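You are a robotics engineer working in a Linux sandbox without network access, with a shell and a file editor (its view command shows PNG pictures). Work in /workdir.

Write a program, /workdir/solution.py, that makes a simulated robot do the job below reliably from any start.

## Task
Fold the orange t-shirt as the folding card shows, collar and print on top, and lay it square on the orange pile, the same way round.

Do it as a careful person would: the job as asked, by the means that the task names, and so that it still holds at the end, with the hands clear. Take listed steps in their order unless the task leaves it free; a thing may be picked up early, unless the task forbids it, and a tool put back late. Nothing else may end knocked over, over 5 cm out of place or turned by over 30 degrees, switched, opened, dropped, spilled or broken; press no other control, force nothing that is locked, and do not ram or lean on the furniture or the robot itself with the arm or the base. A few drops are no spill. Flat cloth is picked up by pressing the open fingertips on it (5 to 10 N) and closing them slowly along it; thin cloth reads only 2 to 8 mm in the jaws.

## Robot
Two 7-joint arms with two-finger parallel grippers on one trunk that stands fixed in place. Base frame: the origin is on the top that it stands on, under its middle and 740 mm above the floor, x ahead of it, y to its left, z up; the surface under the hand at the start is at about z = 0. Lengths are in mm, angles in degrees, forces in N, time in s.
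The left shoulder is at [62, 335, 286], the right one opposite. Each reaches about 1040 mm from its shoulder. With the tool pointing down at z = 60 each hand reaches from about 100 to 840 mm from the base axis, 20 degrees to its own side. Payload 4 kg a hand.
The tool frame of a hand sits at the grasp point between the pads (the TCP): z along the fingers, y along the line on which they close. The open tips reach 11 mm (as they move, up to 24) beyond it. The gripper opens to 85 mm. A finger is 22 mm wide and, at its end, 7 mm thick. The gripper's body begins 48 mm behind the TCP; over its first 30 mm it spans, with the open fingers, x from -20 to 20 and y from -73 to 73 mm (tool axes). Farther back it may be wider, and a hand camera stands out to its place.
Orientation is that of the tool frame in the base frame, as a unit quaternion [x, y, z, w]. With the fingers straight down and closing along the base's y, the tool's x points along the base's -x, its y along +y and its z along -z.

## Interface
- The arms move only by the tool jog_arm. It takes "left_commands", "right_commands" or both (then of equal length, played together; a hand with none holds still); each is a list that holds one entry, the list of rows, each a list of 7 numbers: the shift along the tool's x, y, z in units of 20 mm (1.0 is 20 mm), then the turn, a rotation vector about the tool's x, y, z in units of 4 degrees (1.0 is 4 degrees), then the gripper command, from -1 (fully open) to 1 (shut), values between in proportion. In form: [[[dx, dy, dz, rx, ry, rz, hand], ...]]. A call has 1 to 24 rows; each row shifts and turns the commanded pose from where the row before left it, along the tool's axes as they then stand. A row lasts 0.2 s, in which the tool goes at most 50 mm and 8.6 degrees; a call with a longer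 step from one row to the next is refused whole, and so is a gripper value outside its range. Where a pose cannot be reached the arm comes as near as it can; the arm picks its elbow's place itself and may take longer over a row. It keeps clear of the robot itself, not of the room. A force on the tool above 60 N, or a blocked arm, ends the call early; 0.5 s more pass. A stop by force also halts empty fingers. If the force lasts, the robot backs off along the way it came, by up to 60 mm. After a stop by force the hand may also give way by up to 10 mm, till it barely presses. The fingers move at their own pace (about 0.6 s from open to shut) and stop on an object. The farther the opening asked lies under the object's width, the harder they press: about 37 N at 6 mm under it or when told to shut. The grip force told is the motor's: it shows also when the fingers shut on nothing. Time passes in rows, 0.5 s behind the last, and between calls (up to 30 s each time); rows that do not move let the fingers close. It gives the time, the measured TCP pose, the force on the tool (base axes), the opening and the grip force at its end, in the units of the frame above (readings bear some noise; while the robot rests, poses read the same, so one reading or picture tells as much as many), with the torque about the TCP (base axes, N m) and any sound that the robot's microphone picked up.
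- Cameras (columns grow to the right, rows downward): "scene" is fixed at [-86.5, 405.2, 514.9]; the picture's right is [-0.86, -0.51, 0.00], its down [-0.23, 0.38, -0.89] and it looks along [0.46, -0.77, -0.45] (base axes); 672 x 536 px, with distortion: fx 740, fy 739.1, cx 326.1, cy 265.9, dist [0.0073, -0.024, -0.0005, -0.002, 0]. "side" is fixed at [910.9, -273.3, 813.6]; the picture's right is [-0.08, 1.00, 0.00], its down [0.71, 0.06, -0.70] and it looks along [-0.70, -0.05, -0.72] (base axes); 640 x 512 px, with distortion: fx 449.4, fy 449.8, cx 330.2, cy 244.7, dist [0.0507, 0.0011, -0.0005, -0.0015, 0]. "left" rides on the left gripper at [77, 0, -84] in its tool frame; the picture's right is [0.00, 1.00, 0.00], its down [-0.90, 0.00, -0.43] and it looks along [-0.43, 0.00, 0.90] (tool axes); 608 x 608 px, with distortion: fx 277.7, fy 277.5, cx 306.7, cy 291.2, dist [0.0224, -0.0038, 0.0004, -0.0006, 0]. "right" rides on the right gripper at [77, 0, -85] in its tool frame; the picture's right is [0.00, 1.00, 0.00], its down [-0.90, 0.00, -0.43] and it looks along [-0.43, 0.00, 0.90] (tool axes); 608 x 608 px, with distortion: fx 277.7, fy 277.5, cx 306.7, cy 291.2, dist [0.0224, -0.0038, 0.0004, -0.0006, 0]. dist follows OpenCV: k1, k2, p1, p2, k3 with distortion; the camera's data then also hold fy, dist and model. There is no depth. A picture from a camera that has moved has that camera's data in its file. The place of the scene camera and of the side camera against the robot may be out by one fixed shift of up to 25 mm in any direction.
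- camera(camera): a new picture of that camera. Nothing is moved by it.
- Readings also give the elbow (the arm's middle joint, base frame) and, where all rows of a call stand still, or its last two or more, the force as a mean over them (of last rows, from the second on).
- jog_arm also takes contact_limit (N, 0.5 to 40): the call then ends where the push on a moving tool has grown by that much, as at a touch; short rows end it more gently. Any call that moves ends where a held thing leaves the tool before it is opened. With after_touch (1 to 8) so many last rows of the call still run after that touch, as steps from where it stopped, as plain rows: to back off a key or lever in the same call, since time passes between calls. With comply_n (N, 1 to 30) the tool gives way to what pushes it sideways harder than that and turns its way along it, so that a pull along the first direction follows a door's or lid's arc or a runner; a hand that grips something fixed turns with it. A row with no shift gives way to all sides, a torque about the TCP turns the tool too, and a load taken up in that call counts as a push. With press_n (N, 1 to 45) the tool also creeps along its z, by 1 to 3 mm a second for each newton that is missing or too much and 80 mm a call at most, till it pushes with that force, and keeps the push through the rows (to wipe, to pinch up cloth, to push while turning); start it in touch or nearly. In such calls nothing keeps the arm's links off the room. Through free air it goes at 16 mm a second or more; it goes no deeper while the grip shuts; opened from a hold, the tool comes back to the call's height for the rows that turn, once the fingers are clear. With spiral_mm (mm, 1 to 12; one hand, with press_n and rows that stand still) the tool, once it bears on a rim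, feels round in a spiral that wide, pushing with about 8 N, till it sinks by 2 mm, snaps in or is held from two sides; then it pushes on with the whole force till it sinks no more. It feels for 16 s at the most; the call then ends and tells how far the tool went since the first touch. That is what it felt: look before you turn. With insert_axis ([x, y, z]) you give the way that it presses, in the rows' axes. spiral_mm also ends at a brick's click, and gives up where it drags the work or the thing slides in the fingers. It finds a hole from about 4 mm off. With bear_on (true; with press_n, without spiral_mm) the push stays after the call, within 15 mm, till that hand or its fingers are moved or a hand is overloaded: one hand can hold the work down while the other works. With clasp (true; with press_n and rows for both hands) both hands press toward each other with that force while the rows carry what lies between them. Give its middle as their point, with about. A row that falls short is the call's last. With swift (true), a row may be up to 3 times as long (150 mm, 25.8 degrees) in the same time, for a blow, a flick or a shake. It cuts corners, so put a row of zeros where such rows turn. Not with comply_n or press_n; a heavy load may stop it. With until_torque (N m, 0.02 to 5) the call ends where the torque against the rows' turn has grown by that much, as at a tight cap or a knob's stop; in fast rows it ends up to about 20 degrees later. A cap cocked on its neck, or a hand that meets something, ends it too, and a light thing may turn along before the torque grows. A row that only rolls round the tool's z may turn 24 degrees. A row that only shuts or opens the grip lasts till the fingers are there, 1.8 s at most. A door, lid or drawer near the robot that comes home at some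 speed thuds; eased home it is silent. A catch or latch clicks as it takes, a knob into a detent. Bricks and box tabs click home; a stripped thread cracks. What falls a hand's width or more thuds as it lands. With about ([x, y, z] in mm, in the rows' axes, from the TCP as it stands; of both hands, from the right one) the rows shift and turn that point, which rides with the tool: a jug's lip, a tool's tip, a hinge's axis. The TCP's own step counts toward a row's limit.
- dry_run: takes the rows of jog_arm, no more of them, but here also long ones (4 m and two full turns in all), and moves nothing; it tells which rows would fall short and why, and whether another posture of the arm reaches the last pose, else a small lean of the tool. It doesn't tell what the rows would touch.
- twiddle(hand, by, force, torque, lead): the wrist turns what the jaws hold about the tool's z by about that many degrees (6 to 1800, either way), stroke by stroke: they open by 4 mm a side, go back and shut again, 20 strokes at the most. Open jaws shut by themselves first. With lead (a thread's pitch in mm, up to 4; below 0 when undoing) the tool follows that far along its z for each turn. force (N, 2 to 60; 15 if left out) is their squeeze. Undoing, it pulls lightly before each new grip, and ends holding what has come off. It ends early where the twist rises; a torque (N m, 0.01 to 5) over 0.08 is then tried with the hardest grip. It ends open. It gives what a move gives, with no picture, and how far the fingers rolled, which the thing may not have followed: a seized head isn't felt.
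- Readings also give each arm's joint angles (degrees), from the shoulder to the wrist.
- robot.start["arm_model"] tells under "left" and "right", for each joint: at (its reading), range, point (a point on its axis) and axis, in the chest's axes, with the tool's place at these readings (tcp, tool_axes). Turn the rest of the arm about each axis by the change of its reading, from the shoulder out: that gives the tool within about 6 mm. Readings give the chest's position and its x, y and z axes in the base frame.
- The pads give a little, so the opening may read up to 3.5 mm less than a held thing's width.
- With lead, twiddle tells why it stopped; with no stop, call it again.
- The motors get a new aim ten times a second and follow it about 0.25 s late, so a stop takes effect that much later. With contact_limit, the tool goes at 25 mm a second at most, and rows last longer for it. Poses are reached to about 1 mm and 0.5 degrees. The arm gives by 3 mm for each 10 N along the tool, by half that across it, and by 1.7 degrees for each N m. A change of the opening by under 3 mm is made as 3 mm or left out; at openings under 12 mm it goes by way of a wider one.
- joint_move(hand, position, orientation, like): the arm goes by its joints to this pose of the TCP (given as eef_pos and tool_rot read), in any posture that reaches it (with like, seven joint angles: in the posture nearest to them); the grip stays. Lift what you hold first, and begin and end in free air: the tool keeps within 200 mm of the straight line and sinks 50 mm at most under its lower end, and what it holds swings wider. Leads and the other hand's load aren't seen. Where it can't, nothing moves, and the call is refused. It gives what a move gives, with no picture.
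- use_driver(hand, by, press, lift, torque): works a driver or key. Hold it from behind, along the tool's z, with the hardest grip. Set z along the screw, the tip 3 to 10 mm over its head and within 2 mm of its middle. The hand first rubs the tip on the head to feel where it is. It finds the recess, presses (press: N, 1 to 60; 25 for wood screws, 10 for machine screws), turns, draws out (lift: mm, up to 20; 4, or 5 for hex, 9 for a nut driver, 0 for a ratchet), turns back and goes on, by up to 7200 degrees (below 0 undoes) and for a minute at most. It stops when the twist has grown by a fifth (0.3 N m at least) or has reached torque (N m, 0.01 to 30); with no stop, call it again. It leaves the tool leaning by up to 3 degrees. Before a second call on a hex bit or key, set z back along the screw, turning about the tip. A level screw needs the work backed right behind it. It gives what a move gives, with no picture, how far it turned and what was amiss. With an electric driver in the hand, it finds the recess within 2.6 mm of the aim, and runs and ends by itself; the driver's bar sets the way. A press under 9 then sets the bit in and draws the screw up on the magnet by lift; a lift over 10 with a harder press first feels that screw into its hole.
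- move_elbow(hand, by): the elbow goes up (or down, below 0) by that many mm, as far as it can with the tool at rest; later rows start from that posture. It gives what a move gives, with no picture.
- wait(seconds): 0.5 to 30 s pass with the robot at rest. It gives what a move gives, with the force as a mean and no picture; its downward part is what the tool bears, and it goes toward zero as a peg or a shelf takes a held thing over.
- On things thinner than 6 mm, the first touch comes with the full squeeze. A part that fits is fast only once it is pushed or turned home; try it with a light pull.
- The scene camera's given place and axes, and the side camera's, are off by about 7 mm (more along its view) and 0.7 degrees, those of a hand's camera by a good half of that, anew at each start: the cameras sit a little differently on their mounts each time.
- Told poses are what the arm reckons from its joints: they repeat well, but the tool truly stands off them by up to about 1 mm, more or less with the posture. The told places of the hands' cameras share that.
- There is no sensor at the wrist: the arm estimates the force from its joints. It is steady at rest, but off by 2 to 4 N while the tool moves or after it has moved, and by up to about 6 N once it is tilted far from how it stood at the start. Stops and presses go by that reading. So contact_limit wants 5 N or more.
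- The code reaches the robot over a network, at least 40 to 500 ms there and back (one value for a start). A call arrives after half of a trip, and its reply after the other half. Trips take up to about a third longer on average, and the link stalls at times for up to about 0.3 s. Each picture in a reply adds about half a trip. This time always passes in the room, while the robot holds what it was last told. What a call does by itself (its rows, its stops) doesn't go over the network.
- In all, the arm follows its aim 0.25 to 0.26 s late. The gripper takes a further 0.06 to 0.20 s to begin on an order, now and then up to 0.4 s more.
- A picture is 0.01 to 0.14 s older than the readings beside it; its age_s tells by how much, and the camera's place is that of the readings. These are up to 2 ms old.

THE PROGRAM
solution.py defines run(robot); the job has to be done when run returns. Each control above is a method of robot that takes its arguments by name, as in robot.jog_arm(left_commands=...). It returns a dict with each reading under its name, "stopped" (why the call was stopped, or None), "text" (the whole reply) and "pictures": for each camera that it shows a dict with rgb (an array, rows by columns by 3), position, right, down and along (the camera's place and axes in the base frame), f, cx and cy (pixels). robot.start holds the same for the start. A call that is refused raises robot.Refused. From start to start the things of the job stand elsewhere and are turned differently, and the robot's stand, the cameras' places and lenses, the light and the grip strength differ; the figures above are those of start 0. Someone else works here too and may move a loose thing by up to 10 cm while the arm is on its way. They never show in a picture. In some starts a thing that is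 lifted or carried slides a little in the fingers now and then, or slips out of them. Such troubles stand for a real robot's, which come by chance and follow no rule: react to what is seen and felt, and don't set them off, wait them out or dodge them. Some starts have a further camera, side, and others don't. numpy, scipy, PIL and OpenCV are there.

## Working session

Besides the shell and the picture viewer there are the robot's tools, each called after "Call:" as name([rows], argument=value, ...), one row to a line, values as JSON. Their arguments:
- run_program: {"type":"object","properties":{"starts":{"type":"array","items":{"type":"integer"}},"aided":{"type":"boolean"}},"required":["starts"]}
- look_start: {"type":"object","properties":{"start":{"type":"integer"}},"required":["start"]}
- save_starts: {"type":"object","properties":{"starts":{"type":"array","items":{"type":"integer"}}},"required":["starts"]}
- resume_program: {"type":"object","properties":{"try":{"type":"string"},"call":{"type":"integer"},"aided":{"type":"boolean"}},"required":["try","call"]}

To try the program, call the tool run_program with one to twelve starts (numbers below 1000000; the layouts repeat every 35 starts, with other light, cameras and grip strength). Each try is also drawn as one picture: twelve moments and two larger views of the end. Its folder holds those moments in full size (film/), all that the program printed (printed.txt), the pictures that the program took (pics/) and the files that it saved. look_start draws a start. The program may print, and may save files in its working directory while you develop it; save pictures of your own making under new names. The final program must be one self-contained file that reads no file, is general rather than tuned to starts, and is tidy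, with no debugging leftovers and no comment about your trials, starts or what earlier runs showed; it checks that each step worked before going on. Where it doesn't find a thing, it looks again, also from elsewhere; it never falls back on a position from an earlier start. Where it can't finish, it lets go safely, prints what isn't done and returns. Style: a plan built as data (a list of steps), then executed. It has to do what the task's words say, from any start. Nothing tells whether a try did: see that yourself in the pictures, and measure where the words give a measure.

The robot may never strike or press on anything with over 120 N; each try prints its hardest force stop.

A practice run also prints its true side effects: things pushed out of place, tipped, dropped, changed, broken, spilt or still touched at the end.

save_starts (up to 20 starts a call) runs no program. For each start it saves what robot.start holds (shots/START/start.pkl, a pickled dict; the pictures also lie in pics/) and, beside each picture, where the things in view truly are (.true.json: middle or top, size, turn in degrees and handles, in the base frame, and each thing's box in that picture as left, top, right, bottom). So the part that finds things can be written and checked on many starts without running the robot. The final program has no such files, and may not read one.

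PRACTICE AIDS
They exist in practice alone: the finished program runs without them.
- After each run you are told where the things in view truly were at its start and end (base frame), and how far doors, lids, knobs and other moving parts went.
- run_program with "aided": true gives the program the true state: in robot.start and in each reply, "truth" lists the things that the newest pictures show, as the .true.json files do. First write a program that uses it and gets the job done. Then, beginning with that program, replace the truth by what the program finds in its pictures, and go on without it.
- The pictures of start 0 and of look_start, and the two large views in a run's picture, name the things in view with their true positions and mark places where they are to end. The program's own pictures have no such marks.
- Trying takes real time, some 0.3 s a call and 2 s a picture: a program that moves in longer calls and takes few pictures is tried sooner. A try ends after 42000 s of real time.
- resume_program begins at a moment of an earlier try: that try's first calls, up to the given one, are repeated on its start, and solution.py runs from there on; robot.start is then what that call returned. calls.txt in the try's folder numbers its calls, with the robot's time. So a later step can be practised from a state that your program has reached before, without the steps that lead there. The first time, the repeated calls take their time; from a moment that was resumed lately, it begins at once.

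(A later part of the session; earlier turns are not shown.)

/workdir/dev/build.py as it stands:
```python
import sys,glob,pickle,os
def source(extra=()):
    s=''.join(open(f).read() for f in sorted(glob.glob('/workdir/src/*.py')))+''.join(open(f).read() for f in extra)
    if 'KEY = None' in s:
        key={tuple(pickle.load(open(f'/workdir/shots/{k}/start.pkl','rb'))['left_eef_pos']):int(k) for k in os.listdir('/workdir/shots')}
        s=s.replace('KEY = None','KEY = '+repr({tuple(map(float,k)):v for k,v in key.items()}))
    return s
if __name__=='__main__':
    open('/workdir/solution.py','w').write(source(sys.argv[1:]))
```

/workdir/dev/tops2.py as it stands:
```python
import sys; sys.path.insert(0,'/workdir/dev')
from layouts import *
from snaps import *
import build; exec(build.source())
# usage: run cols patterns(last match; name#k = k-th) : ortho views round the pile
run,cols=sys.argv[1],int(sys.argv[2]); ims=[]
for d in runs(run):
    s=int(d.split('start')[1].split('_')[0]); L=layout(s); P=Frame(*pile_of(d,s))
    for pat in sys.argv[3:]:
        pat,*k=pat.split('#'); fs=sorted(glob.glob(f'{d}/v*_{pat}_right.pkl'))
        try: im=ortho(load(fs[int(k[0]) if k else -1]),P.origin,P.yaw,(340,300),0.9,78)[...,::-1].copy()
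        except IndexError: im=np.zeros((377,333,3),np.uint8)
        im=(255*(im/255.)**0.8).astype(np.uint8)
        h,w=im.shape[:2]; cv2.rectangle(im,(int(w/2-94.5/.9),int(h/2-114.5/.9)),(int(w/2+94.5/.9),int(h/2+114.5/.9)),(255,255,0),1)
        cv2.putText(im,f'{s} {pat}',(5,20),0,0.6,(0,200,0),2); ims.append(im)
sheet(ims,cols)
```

View /workdir/view/a.png

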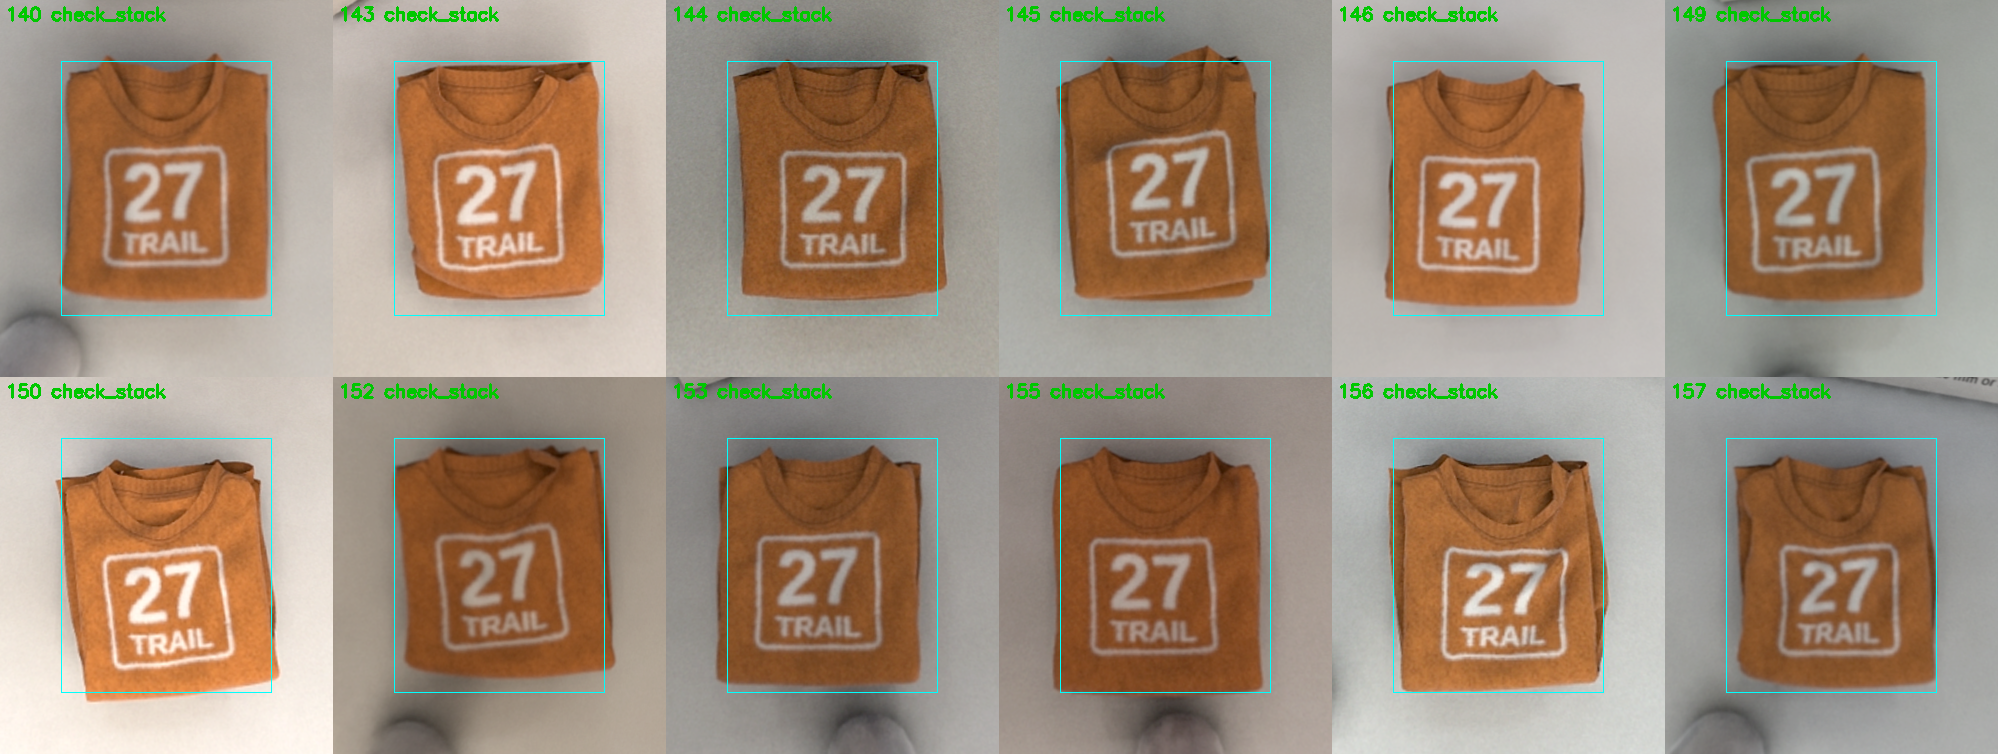

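View /workdir/runs/026_start143/film.png

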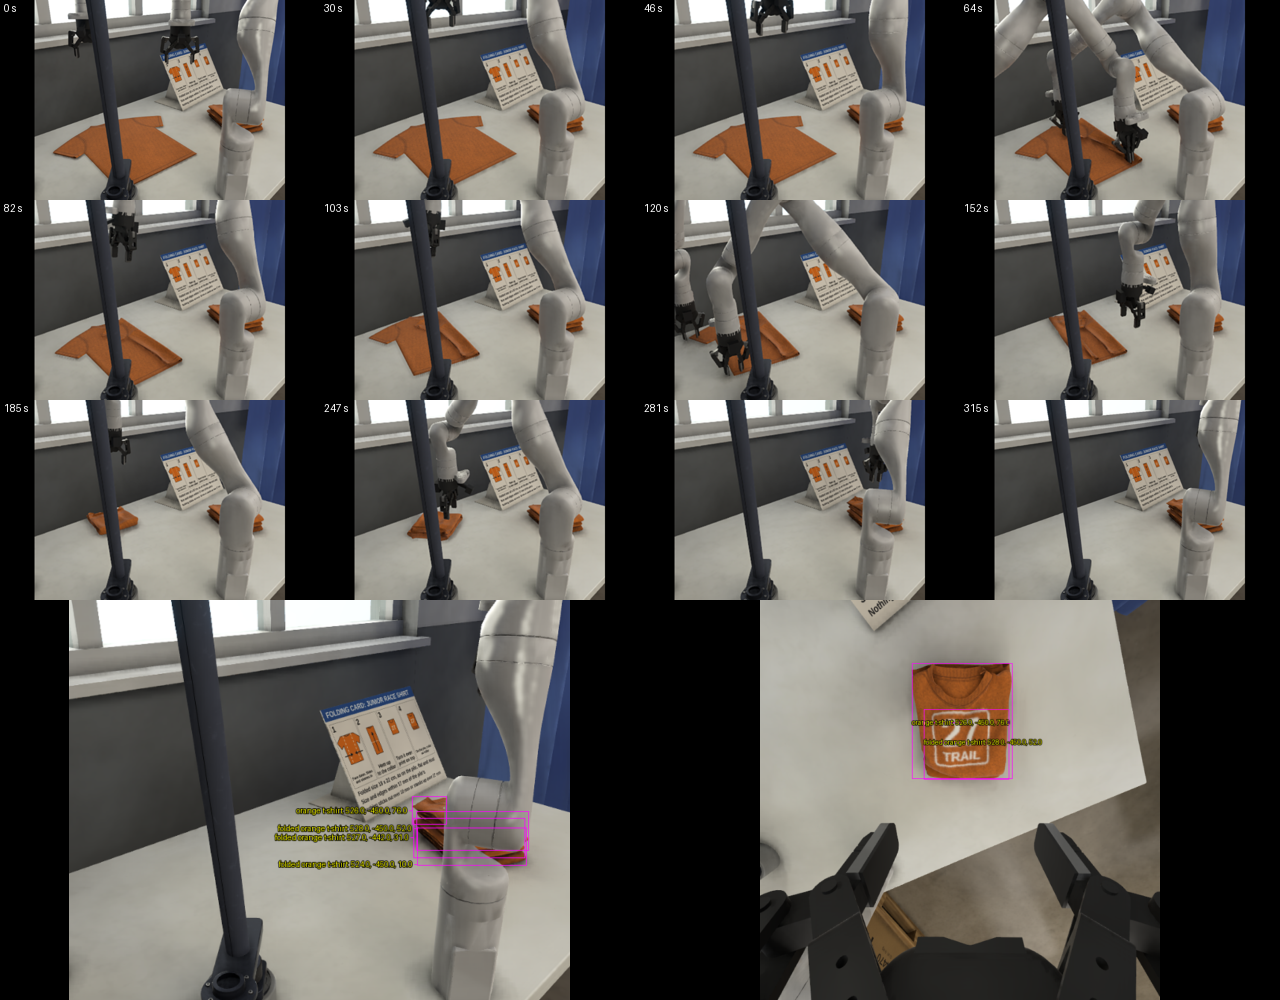

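```bash
cd /workdir; ls runs/026_start143/film runs/026_start143/pics | tr '\n' ' '; cat dev/last.py | head -30
```

```text
runs/026_start143/film: 00_0s.png 01_30s.png 02_46s.png 03_64s.png 04_82s.png 05_103s.png 06_120s.png 07_152s.png 08_185s.png 09_247s.png 10_281s.png 11_315s.png  runs/026_start143/pics: 000_left.json 000_left.png 000_right.json 000_right.png 000_scene.json 000_scene.png 000_side.json 000_side.png 004_right.json 004_right.png 006_right.json 006_right.png 008_right.json 008_right.png 011_right.json 011_right.png 014_right.json 014_right.png 016_right.json 016_right.png 019_right.json 019_right.png 022_right.json 022_right.png 029_left.json 029_left.png 030_right.json 030_right.png 042_right.json 042_right.png 045_right.json 045_right.png 049_right.json 049_right.png 057_right.json 057_right.png 062_left.json 062_left.png 063_right.json 063_right.png 074_right.json 074_right.png 076_right.json 076_right.png 082_left.json 082_left.png 083_right.json 083_right.png 092_right.json 092_right.png 095_right.json 095_right.png 099_right.json 099_right.png 106_right.json 106_right.png 108_right.json 108_right.png 110_right.json 110_right.png 115_left.json 115_left.png 116_right.json 116_right.png 123_left.json 123_left.png 124_right.json 124_right.png 156_right.json 156_right.png import sys, glob, cv2, numpy as np, os
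# usage: last.py run cols size starts(comma) cam:index ...   picture crops round the orange
run=sys.argv[1]; cols=int(sys.argv[2]); sz=int(sys.argv[3]); ims=[]
for s in sys.argv[4].split(','):
    for spec in sys.argv[5:]:
        c,i,*z=spec.split(':'); fs=sorted(glob.glob(f'runs/{run}_start{s}/pics/*_{c}.png'))
        try: f=fs[int(i)]
        except IndexError: ims.append(np.zeros((sz,sz,3),np.uint8)); continue
        im=cv2.imread(f)
        if z:
            r=int(z[0])//2
            if len(z)>1: x,y=int(z[1]),int(z[2])
            else:
                h=cv2.cvtColor(im,cv2.COLOR_BGR2HSV); m=(h[...,0]<20)&(h[...,1]>150)&(h[...,2]>40)
                n,lab,st,cen=cv2.connectedComponentsWithStats(m.astype(np.uint8))
                x,y=cen[1+np.argmax(st[1:,4])].astype(int) if n>1 else (300,300)
            x=np.clip(x,r,im.shape[1]-r); y=np.clip(y,r,im.shape[0]-r); im=im[y-r:y+r,x-r:x+r]
        im=(255*(im/255.)**0.85).astype(np.uint8)
        k=sz/max(im.shape[:2]); im=cv2.resize(im,None,fx=k,fy=k,interpolation=cv2.INTER_AREA if k<1 else cv2.INTER_CUBIC)
        o=np.zeros((sz,sz,3),np.uint8); o[:im.shape[0],:im.shape[1]]=im[:sz,:sz]
        cv2.putText(o,s+' '+os.path.basename(f)[:-4],(5,18),0,0.55,(0,255,0),2); ims.append(o)
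while len(ims)%cols: ims.append(np.zeros_like(ims[0]))
cv2.imwrite('view/a.png',np.vstack([np.hstack(ims[i:i+cols]) for i in range(0,len(ims),cols)]))
```

Call:
run_program(starts=[159,160,162,164,167,168,169,170,171,172,173,174])

```text
start 159: the program ran to its end; ended at 398 s after 123 calls; force stops 0; side effects: none; picture: runs/027_start159/film.png
truly, at the start (base frame, mm): orange t-shirt middle [373.0, 103.0, 2.0], its own corners (two of the hem, then the upper outer ends) [[148.0, -72.0, 2.0], [135.0, 261.0, 2.0], [478.0, 360.0, 3.0], [498.0, -145.0, 3.0]], the middle of its top edge [576.0, 111.0, 2.0], 100% lying open; folded orange t-shirt middle [313.0, -332.0, 52.0], turned -57.0 degrees; folded orange t-shirt middle [314.0, -329.0, 31.0], turned -55.0 degrees; folded orange t-shirt middle [313.0, -337.0, 10.0], turned -58.0 degrees; tissue carton middle [680.0, 520.0, 40.0], turned -95.0 degrees
truly, at the end (base frame, mm): orange t-shirt middle [304.0, -337.0, 73.0], its own corners (two of the hem, then the upper outer ends) [[363.0, -250.0, 75.0], [401.0, -307.0, 72.0], [301.0, -290.0, 79.0], [346.0, -376.0, 76.0]], the middle of its top edge [394.0, -289.0, 70.0], 28% lying open; folded orange t-shirt middle [313.0, -332.0, 52.0], turned -57.0 degrees; folded orange t-shirt middle [314.0, -329.0, 31.0], turned -55.0 degrees; folded orange t-shirt middle [313.0, -337.0, 10.0], turned -58.0 degrees
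The shirt lies folded on its pile.

start 160: the program ran to its end; ended at 309 s after 128 calls; force stops 0; side effects: none; picture: runs/027_start160/film.png
truly, at the start (base frame, mm): orange t-shirt middle [328.0, -106.0, 2.0], its own corners (two of the hem, then the upper outer ends) [[206.0, -364.0, 2.0], [45.0, -73.0, 2.0], [306.0, 171.0, 3.0], [551.0, -271.0, 3.0]], the middle of its top edge [505.0, -7.0, 2.0], 100% lying open; folded orange t-shirt middle [519.0, -477.0, 52.0], turned -25.0 degrees; folded orange t-shirt middle [518.0, -470.0, 31.0], turned -24.0 degrees; folded orange t-shirt middle [520.0, -476.0, 10.0], turned -27.0 degrees; folding card middle [943.0, -348.0, 133.0], turned -48.0 degrees
truly, at the end (base frame, mm): orange t-shirt middle [514.0, -484.0, 73.0], its own corners (two of the hem, then the upper outer ends) [[533.0, -380.0, 73.0], [566.0, -411.0, 77.0], [470.0, -439.0, 73.0], [568.0, -478.0, 77.0]], the middle of its top edge [552.0, -388.0, 70.0], 27% lying open; tissue carton middle [254.0, 424.0, 40.0], turned -50.0 degrees; folded orange t-shirt middle [519.0, -477.0, 52.0], turned -25.0 degrees; folded orange t-shirt middle [518.0, -470.0, 31.0], turned -24.0 degrees; folded orange t-shirt middle [520.0, -476.0, 10.0], turned -27.0 degrees
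The shirt lies folded on its pile.

start 162: the program ran to its end; ended at 348 s after 134 calls; force stops 0; side effects: none; picture: runs/027_start162/film.png
truly, at the start (base frame, mm): orange t-shirt middle [349.0, 75.0, 2.0], its own corners (two of the hem, then the upper outer ends) [[97.0, -58.0, 2.0], [143.0, 272.0, 2.0], [498.0, 309.0, 3.0], [428.0, -191.0, 3.0]], the middle of its top edge [550.0, 47.0, 2.0], 100% lying open; folded orange t-shirt middle [264.0, -324.0, 52.0], turned -70.0 degrees; folded orange t-shirt middle [267.0, -319.0, 31.0], turned -69.0 degrees; folded orange t-shirt middle [265.0, -324.0, 10.0], turned -72.0 degrees; folding card middle [599.0, -470.0, 133.0], turned -91.0 degrees; tissue carton middle [680.0, 520.0, 40.0], turned -95.0 degrees
truly, at the end (base frame, mm): orange t-shirt middle [259.0, -321.0, 74.0], its own corners (two of the hem, then the upper outer ends) [[332.0, -268.0, 71.0], [360.0, -302.0, 77.0], [263.0, -258.0, 73.0], [300.0, -363.0, 76.0]], the middle of its top edge [352.0, -275.0, 70.0], 25% lying open; folded orange t-shirt middle [264.0, -324.0, 52.0], turned -70.0 degrees; folded orange t-shirt middle [267.0, -319.0, 31.0], turned -69.0 degrees; folded orange t-shirt middle [265.0, -324.0, 10.0], turned -72.0 degrees
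The shirt lies folded on its pile.

start 164: the program ran to its end; ended at 316 s after 116 calls; force stops 0; side effects: none; picture: runs/027_start164/film.png
truly, at the start (base frame, mm): orange t-shirt middle [428.0, 83.0, 2.0], its own corners (two of the hem, then the upper outer ends) [[192.0, -78.0, 2.0], [201.0, 255.0, 2.0], [548.0, 332.0, 3.0], [536.0, -173.0, 3.0]], the middle of its top edge [631.0, 78.0, 2.0], 100% lying open; folded orange t-shirt middle [301.0, -358.0, 52.0], turned -101.0 degrees; folded orange t-shirt middle [307.0, -361.0, 31.0], turned -100.0 degrees; folded orange t-shirt middle [300.0, -365.0, 10.0], turned -102.0 degrees; folding card middle [629.0, -487.0, 133.0], turned -95.0 degrees; tissue carton middle [680.0, 520.0, 40.0], turned -95.0 degrees
truly, at the end (base frame, mm): orange t-shirt middle [288.0, -351.0, 75.0], its own corners (two of the hem, then the upper outer ends) [[393.0, -343.0, 72.0], [375.0, -400.0, 76.0], [325.0, -297.0, 72.0], [303.0, -413.0, 77.0]], the middle of its top edge [390.0, -382.0, 72.0], 25% lying open; folded orange t-shirt middle [301.0, -358.0, 52.0], turned -101.0 degrees; folded orange t-shirt middle [307.0, -361.0, 31.0], turned -100.0 degrees; folded orange t-shirt middle [300.0, -365.0, 10.0], turned -102.0 degrees
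The shirt lies folded on its pile.

start 167: the program ran to its end; ended at 330 s after 127 calls; force stops 0; side effects: none; picture: runs/027_start167/film.png
truly, at the start (base frame, mm): orange t-shirt middle [339.0, 21.0, 2.0], its own corners (two of the hem, then the upper outer ends) [[306.0, -262.0, 2.0], [60.0, -38.0, 2.0], [230.0, 276.0, 3.0], [602.0, -64.0, 3.0]], the middle of its top edge [475.0, 171.0, 2.0], 100% lying open; folded orange t-shirt middle [450.0, -359.0, 52.0], turned -11.0 degrees; folded orange t-shirt middle [448.0, -357.0, 31.0], turned -10.0 degrees; folded orange t-shirt middle [454.0, -363.0, 10.0], turned -13.0 degrees; folding card middle [858.0, -254.0, 133.0], turned -51.0 degrees
truly, at the end (base frame, mm): orange t-shirt middle [446.0, -372.0, 73.0], its own corners (two of the hem, then the upper outer ends) [[419.0, -264.0, 72.0], [493.0, -277.0, 72.0], [400.0, -343.0, 78.0], [501.0, -370.0, 79.0]], the middle of its top edge [465.0, -282.0, 68.0], 29% lying open; folded orange t-shirt middle [450.0, -359.0, 52.0], turned -11.0 degrees; tissue carton middle [184.0, 495.0, 40.0], turned -50.0 degrees; folded orange t-shirt middle [448.0, -357.0, 31.0], turned -10.0 degrees; folded orange t-shirt middle [454.0, -363.0, 10.0], turned -13.0 degrees
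The shirt lies folded on its pile.

start 168: the program ran to its end; ended at 338 s after 122 calls; force stops 0; side effects: none; picture: runs/027_start168/film.png
truly, at the start (base frame, mm): orange t-shirt middle [319.0, -7.0, 2.0], its own corners (two of the hem, then the upper outer ends) [[336.0, -292.0, 2.0], [54.0, -114.0, 2.0], [167.0, 224.0, 3.0], [593.0, -45.0, 3.0]], the middle of its top edge [427.0, 164.0, 2.0], 100% lying open; folded orange t-shirt middle [544.0, -382.0, 52.0], turned -64.0 degrees; folded orange t-shirt middle [547.0, -378.0, 31.0], turned -63.0 degrees; folded orange t-shirt middle [543.0, -384.0, 10.0], turned -65.0 degrees; folding card middle [856.0, -283.0, 133.0], turned -48.0 degrees
truly, at the end (base frame, mm): orange t-shirt middle [539.0, -379.0, 75.0], its own corners (two of the hem, then the upper outer ends) [[614.0, -299.0, 74.0], [640.0, -369.0, 71.0], [528.0, -328.0, 81.0], [582.0, -416.0, 76.0]], the middle of its top edge [632.0, -333.0, 70.0], 25% lying open; folded orange t-shirt middle [544.0, -382.0, 52.0], turned -64.0 degrees; tissue carton middle [184.0, 495.0, 40.0], turned -50.0 degrees; folded orange t-shirt middle [547.0, -378.0, 31.0], turned -63.0 degrees; folded orange t-shirt middle [543.0, -384.0, 10.0], turned -65.0 degrees
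The shirt lies folded on its pile.

start 169: the program ran to its end; ended at 410 s after 144 calls; force stops 0; side effects: none; picture: runs/027_start169/film.png
truly, at the start (base frame, mm): orange t-shirt middle [294.0, -39.0, 2.0], its own corners (two of the hem, then the upper outer ends) [[304.0, -324.0, 2.0], [27.0, -139.0, 2.0], [148.0, 196.0, 3.0], [568.0, -84.0, 3.0]], the middle of its top edge [407.0, 129.0, 2.0], 100% lying open; folded orange t-shirt middle [490.0, -461.0, 52.0], turned -39.0 degrees; folded orange t-shirt middle [487.0, -449.0, 31.0], turned -38.0 degrees; folded orange t-shirt middle [490.0, -458.0, 10.0], turned -40.0 degrees
truly, at the end (base frame, mm): orange t-shirt middle [489.0, -461.0, 74.0], its own corners (two of the hem, then the upper outer ends) [[528.0, -364.0, 73.0], [560.0, -392.0, 77.0], [451.0, -409.0, 71.0], [553.0, -475.0, 76.0]], the middle of its top edge [562.0, -392.0, 82.0], 26% lying open; folded orange t-shirt middle [490.0, -461.0, 52.0], turned -39.0 degrees; tissue carton middle [184.0, 495.0, 40.0], turned -50.0 degrees; folded orange t-shirt middle [487.0, -449.0, 31.0], turned -38.0 degrees; folded orange t-shirt middle [490.0, -458.0, 10.0], turned -40.0 degrees
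The shirt lies folded on its pile.

start 170: the program ran to its end; ended at 304 s after 130 calls; force stops 0; side effects: none; picture: runs/027_start170/film.png
truly, at the start (base frame, mm): orange t-shirt middle [278.0, -82.0, 2.0], its own corners (two of the hem, then the upper outer ends) [[234.0, -364.0, 2.0], [-3.0, -130.0, 2.0], [179.0, 177.0, 3.0], [538.0, -178.0, 3.0]], the middle of its top edge [421.0, 62.0, 2.0], 100% lying open; folded orange t-shirt middle [515.0, -462.0, 52.0], turned -18.0 degrees; folded orange t-shirt middle [515.0, -459.0, 31.0], turned -16.0 degrees; folded orange t-shirt middle [520.0, -466.0, 10.0], turned -19.0 degrees; folding card middle [842.0, -222.0, 133.0], turned -50.0 degrees
truly, at the end (base frame, mm): orange t-shirt middle [511.0, -466.0, 74.0], its own corners (two of the hem, then the upper outer ends) [[513.0, -364.0, 78.0], [563.0, -381.0, 76.0], [468.0, -428.0, 74.0], [573.0, -456.0, 78.0]], the middle of its top edge [548.0, -369.0, 70.0], 26% lying open; folded orange t-shirt middle [515.0, -462.0, 52.0], turned -18.0 degrees; tissue carton middle [184.0, 495.0, 40.0], turned -50.0 degrees; folded orange t-shirt middle [515.0, -459.0, 31.0], turned -16.0 degrees; folded orange t-shirt middle [520.0, -466.0, 10.0], turned -19.0 degrees
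The shirt lies folded on its pile.

start 171: the program ran to its end; ended at 344 s after 124 calls; force stops 0; side effects: none; picture: runs/027_start171/film.png
truly, at the start (base frame, mm): orange t-shirt middle [342.0, 104.0, 2.0], its own corners (two of the hem, then the upper outer ends) [[88.0, -25.0, 2.0], [139.0, 304.0, 2.0], [494.0, 336.0, 3.0], [417.0, -163.0, 3.0]], the middle of its top edge [542.0, 73.0, 2.0], 100% lying open; folding card middle [577.0, -466.0, 133.0], turned -92.0 degrees
truly, at the end (base frame, mm): orange t-shirt middle [283.0, -404.0, 73.0], its own corners (two of the hem, then the upper outer ends) [[403.0, -379.0, 79.0], [376.0, -438.0, 78.0], [305.0, -351.0, 73.0], [288.0, -459.0, 76.0]], the middle of its top edge [379.0, -419.0, 73.0], 27% lying open; folded orange t-shirt middle [277.0, -407.0, 52.0], turned -99.0 degrees; folded orange t-shirt middle [282.0, -409.0, 31.0], turned -98.0 degrees; folded orange t-shirt middle [275.0, -415.0, 10.0], turned -101.0 degrees
The shirt lies folded on its pile.

start 172: the program ran to its end; ended at 310 s after 117 calls; force stops 0; side effects: none; picture: runs/027_start172/film.png
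truly, at the start (base frame, mm): orange t-shirt middle [417.0, -22.0, 2.0], its own corners (two of the hem, then the upper outer ends) [[183.0, -185.0, 2.0], [189.0, 148.0, 2.0], [536.0, 228.0, 3.0], [527.0, -277.0, 3.0]], the middle of its top edge [620.0, -26.0, 2.0], 100% lying open; folded orange t-shirt middle [302.0, -382.0, 52.0], turned -93.0 degrees; folded orange t-shirt middle [307.0, -379.0, 31.0], turned -92.0 degrees; folded orange t-shirt middle [301.0, -387.0, 10.0], turned -95.0 degrees
truly, at the end (base frame, mm): orange t-shirt middle [299.0, -375.0, 73.0], its own corners (two of the hem, then the upper outer ends) [[408.0, -362.0, 76.0], [384.0, -427.0, 74.0], [330.0, -331.0, 72.0], [308.0, -431.0, 79.0]], the middle of its top edge [399.0, -373.0, 73.0], 26% lying open; folded orange t-shirt middle [302.0, -382.0, 52.0], turned -93.0 degrees; folded orange t-shirt middle [307.0, -379.0, 31.0], turned -92.0 degrees; folded orange t-shirt middle [301.0, -387.0, 10.0], turned -95.0 degrees
The shirt lies folded on its pile.

start 173: the program ran to its end; ended at 310 s after 116 calls; force stops 0; side effects: none; picture: runs/027_start173/film.png
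truly, at the start (base frame, mm): orange t-shirt middle [419.0, -25.0, 2.0], its own corners (two of the hem, then the upper outer ends) [[150.0, -119.0, 2.0], [244.0, 200.0, 2.0], [600.0, 185.0, 3.0], [458.0, -299.0, 3.0]], the middle of its top edge [613.0, -82.0, 2.0], 100% lying open; folding card middle [621.0, -575.0, 133.0], turned -89.0 degrees; folded orange t-shirt middle [272.0, -437.0, 52.0], turned -115.0 degrees; folded orange t-shirt middle [277.0, -432.0, 31.0], turned -114.0 degrees; folded orange t-shirt middle [269.0, -434.0, 10.0], turned -116.0 degrees
truly, at the end (base frame, mm): orange t-shirt middle [261.0, -427.0, 74.0], its own corners (two of the hem, then the upper outer ends) [[366.0, -444.0, 72.0], [327.0, -495.0, 77.0], [302.0, -387.0, 72.0], [259.0, -488.0, 77.0]], the middle of its top edge [358.0, -466.0, 81.0], 27% lying open; folded orange t-shirt middle [272.0, -437.0, 52.0], turned -115.0 degrees; folded orange t-shirt middle [277.0, -432.0, 31.0], turned -114.0 degrees; folded orange t-shirt middle [269.0, -434.0, 10.0], turned -116.0 degrees
The shirt lies folded on its pile.

start 174: the program ran to its end; ended at 309 s after 129 calls; force stops 0; side effects: none; picture: runs/027_start174/film.png
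truly, at the start (base frame, mm): orange t-shirt middle [290.0, -67.0, 2.0], its own corners (two of the hem, then the upper outer ends) [[246.0, -349.0, 2.0], [9.0, -115.0, 2.0], [191.0, 191.0, 3.0], [550.0, -163.0, 3.0]], the middle of its top edge [433.0, 77.0, 2.0], 100% lying open; folded orange t-shirt middle [533.0, -460.0, 52.0], turned -23.0 degrees; folded orange t-shirt middle [533.0, -455.0, 31.0], turned -22.0 degrees; folded orange t-shirt middle [536.0, -461.0, 10.0], turned -24.0 degrees; folding card middle [831.0, -224.0, 133.0], turned -40.0 degrees
truly, at the end (base frame, mm): orange t-shirt middle [534.0, -461.0, 73.0], its own corners (two of the hem, then the upper outer ends) [[546.0, -350.0, 77.0], [587.0, -380.0, 79.0], [491.0, -420.0, 72.0], [599.0, -466.0, 76.0]], the middle of its top edge [578.0, -368.0, 69.0], 26% lying open; folded orange t-shirt middle [533.0, -460.0, 52.0], turned -23.0 degrees; tissue carton middle [184.0, 495.0, 40.0], turned -50.0 degrees; folded orange t-shirt middle [533.0, -455.0, 31.0], turned -22.0 degrees; folded orange t-shirt middle [536.0, -461.0, 10.0], turned -24.0 degrees
The shirt lies folded on its pile.
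```

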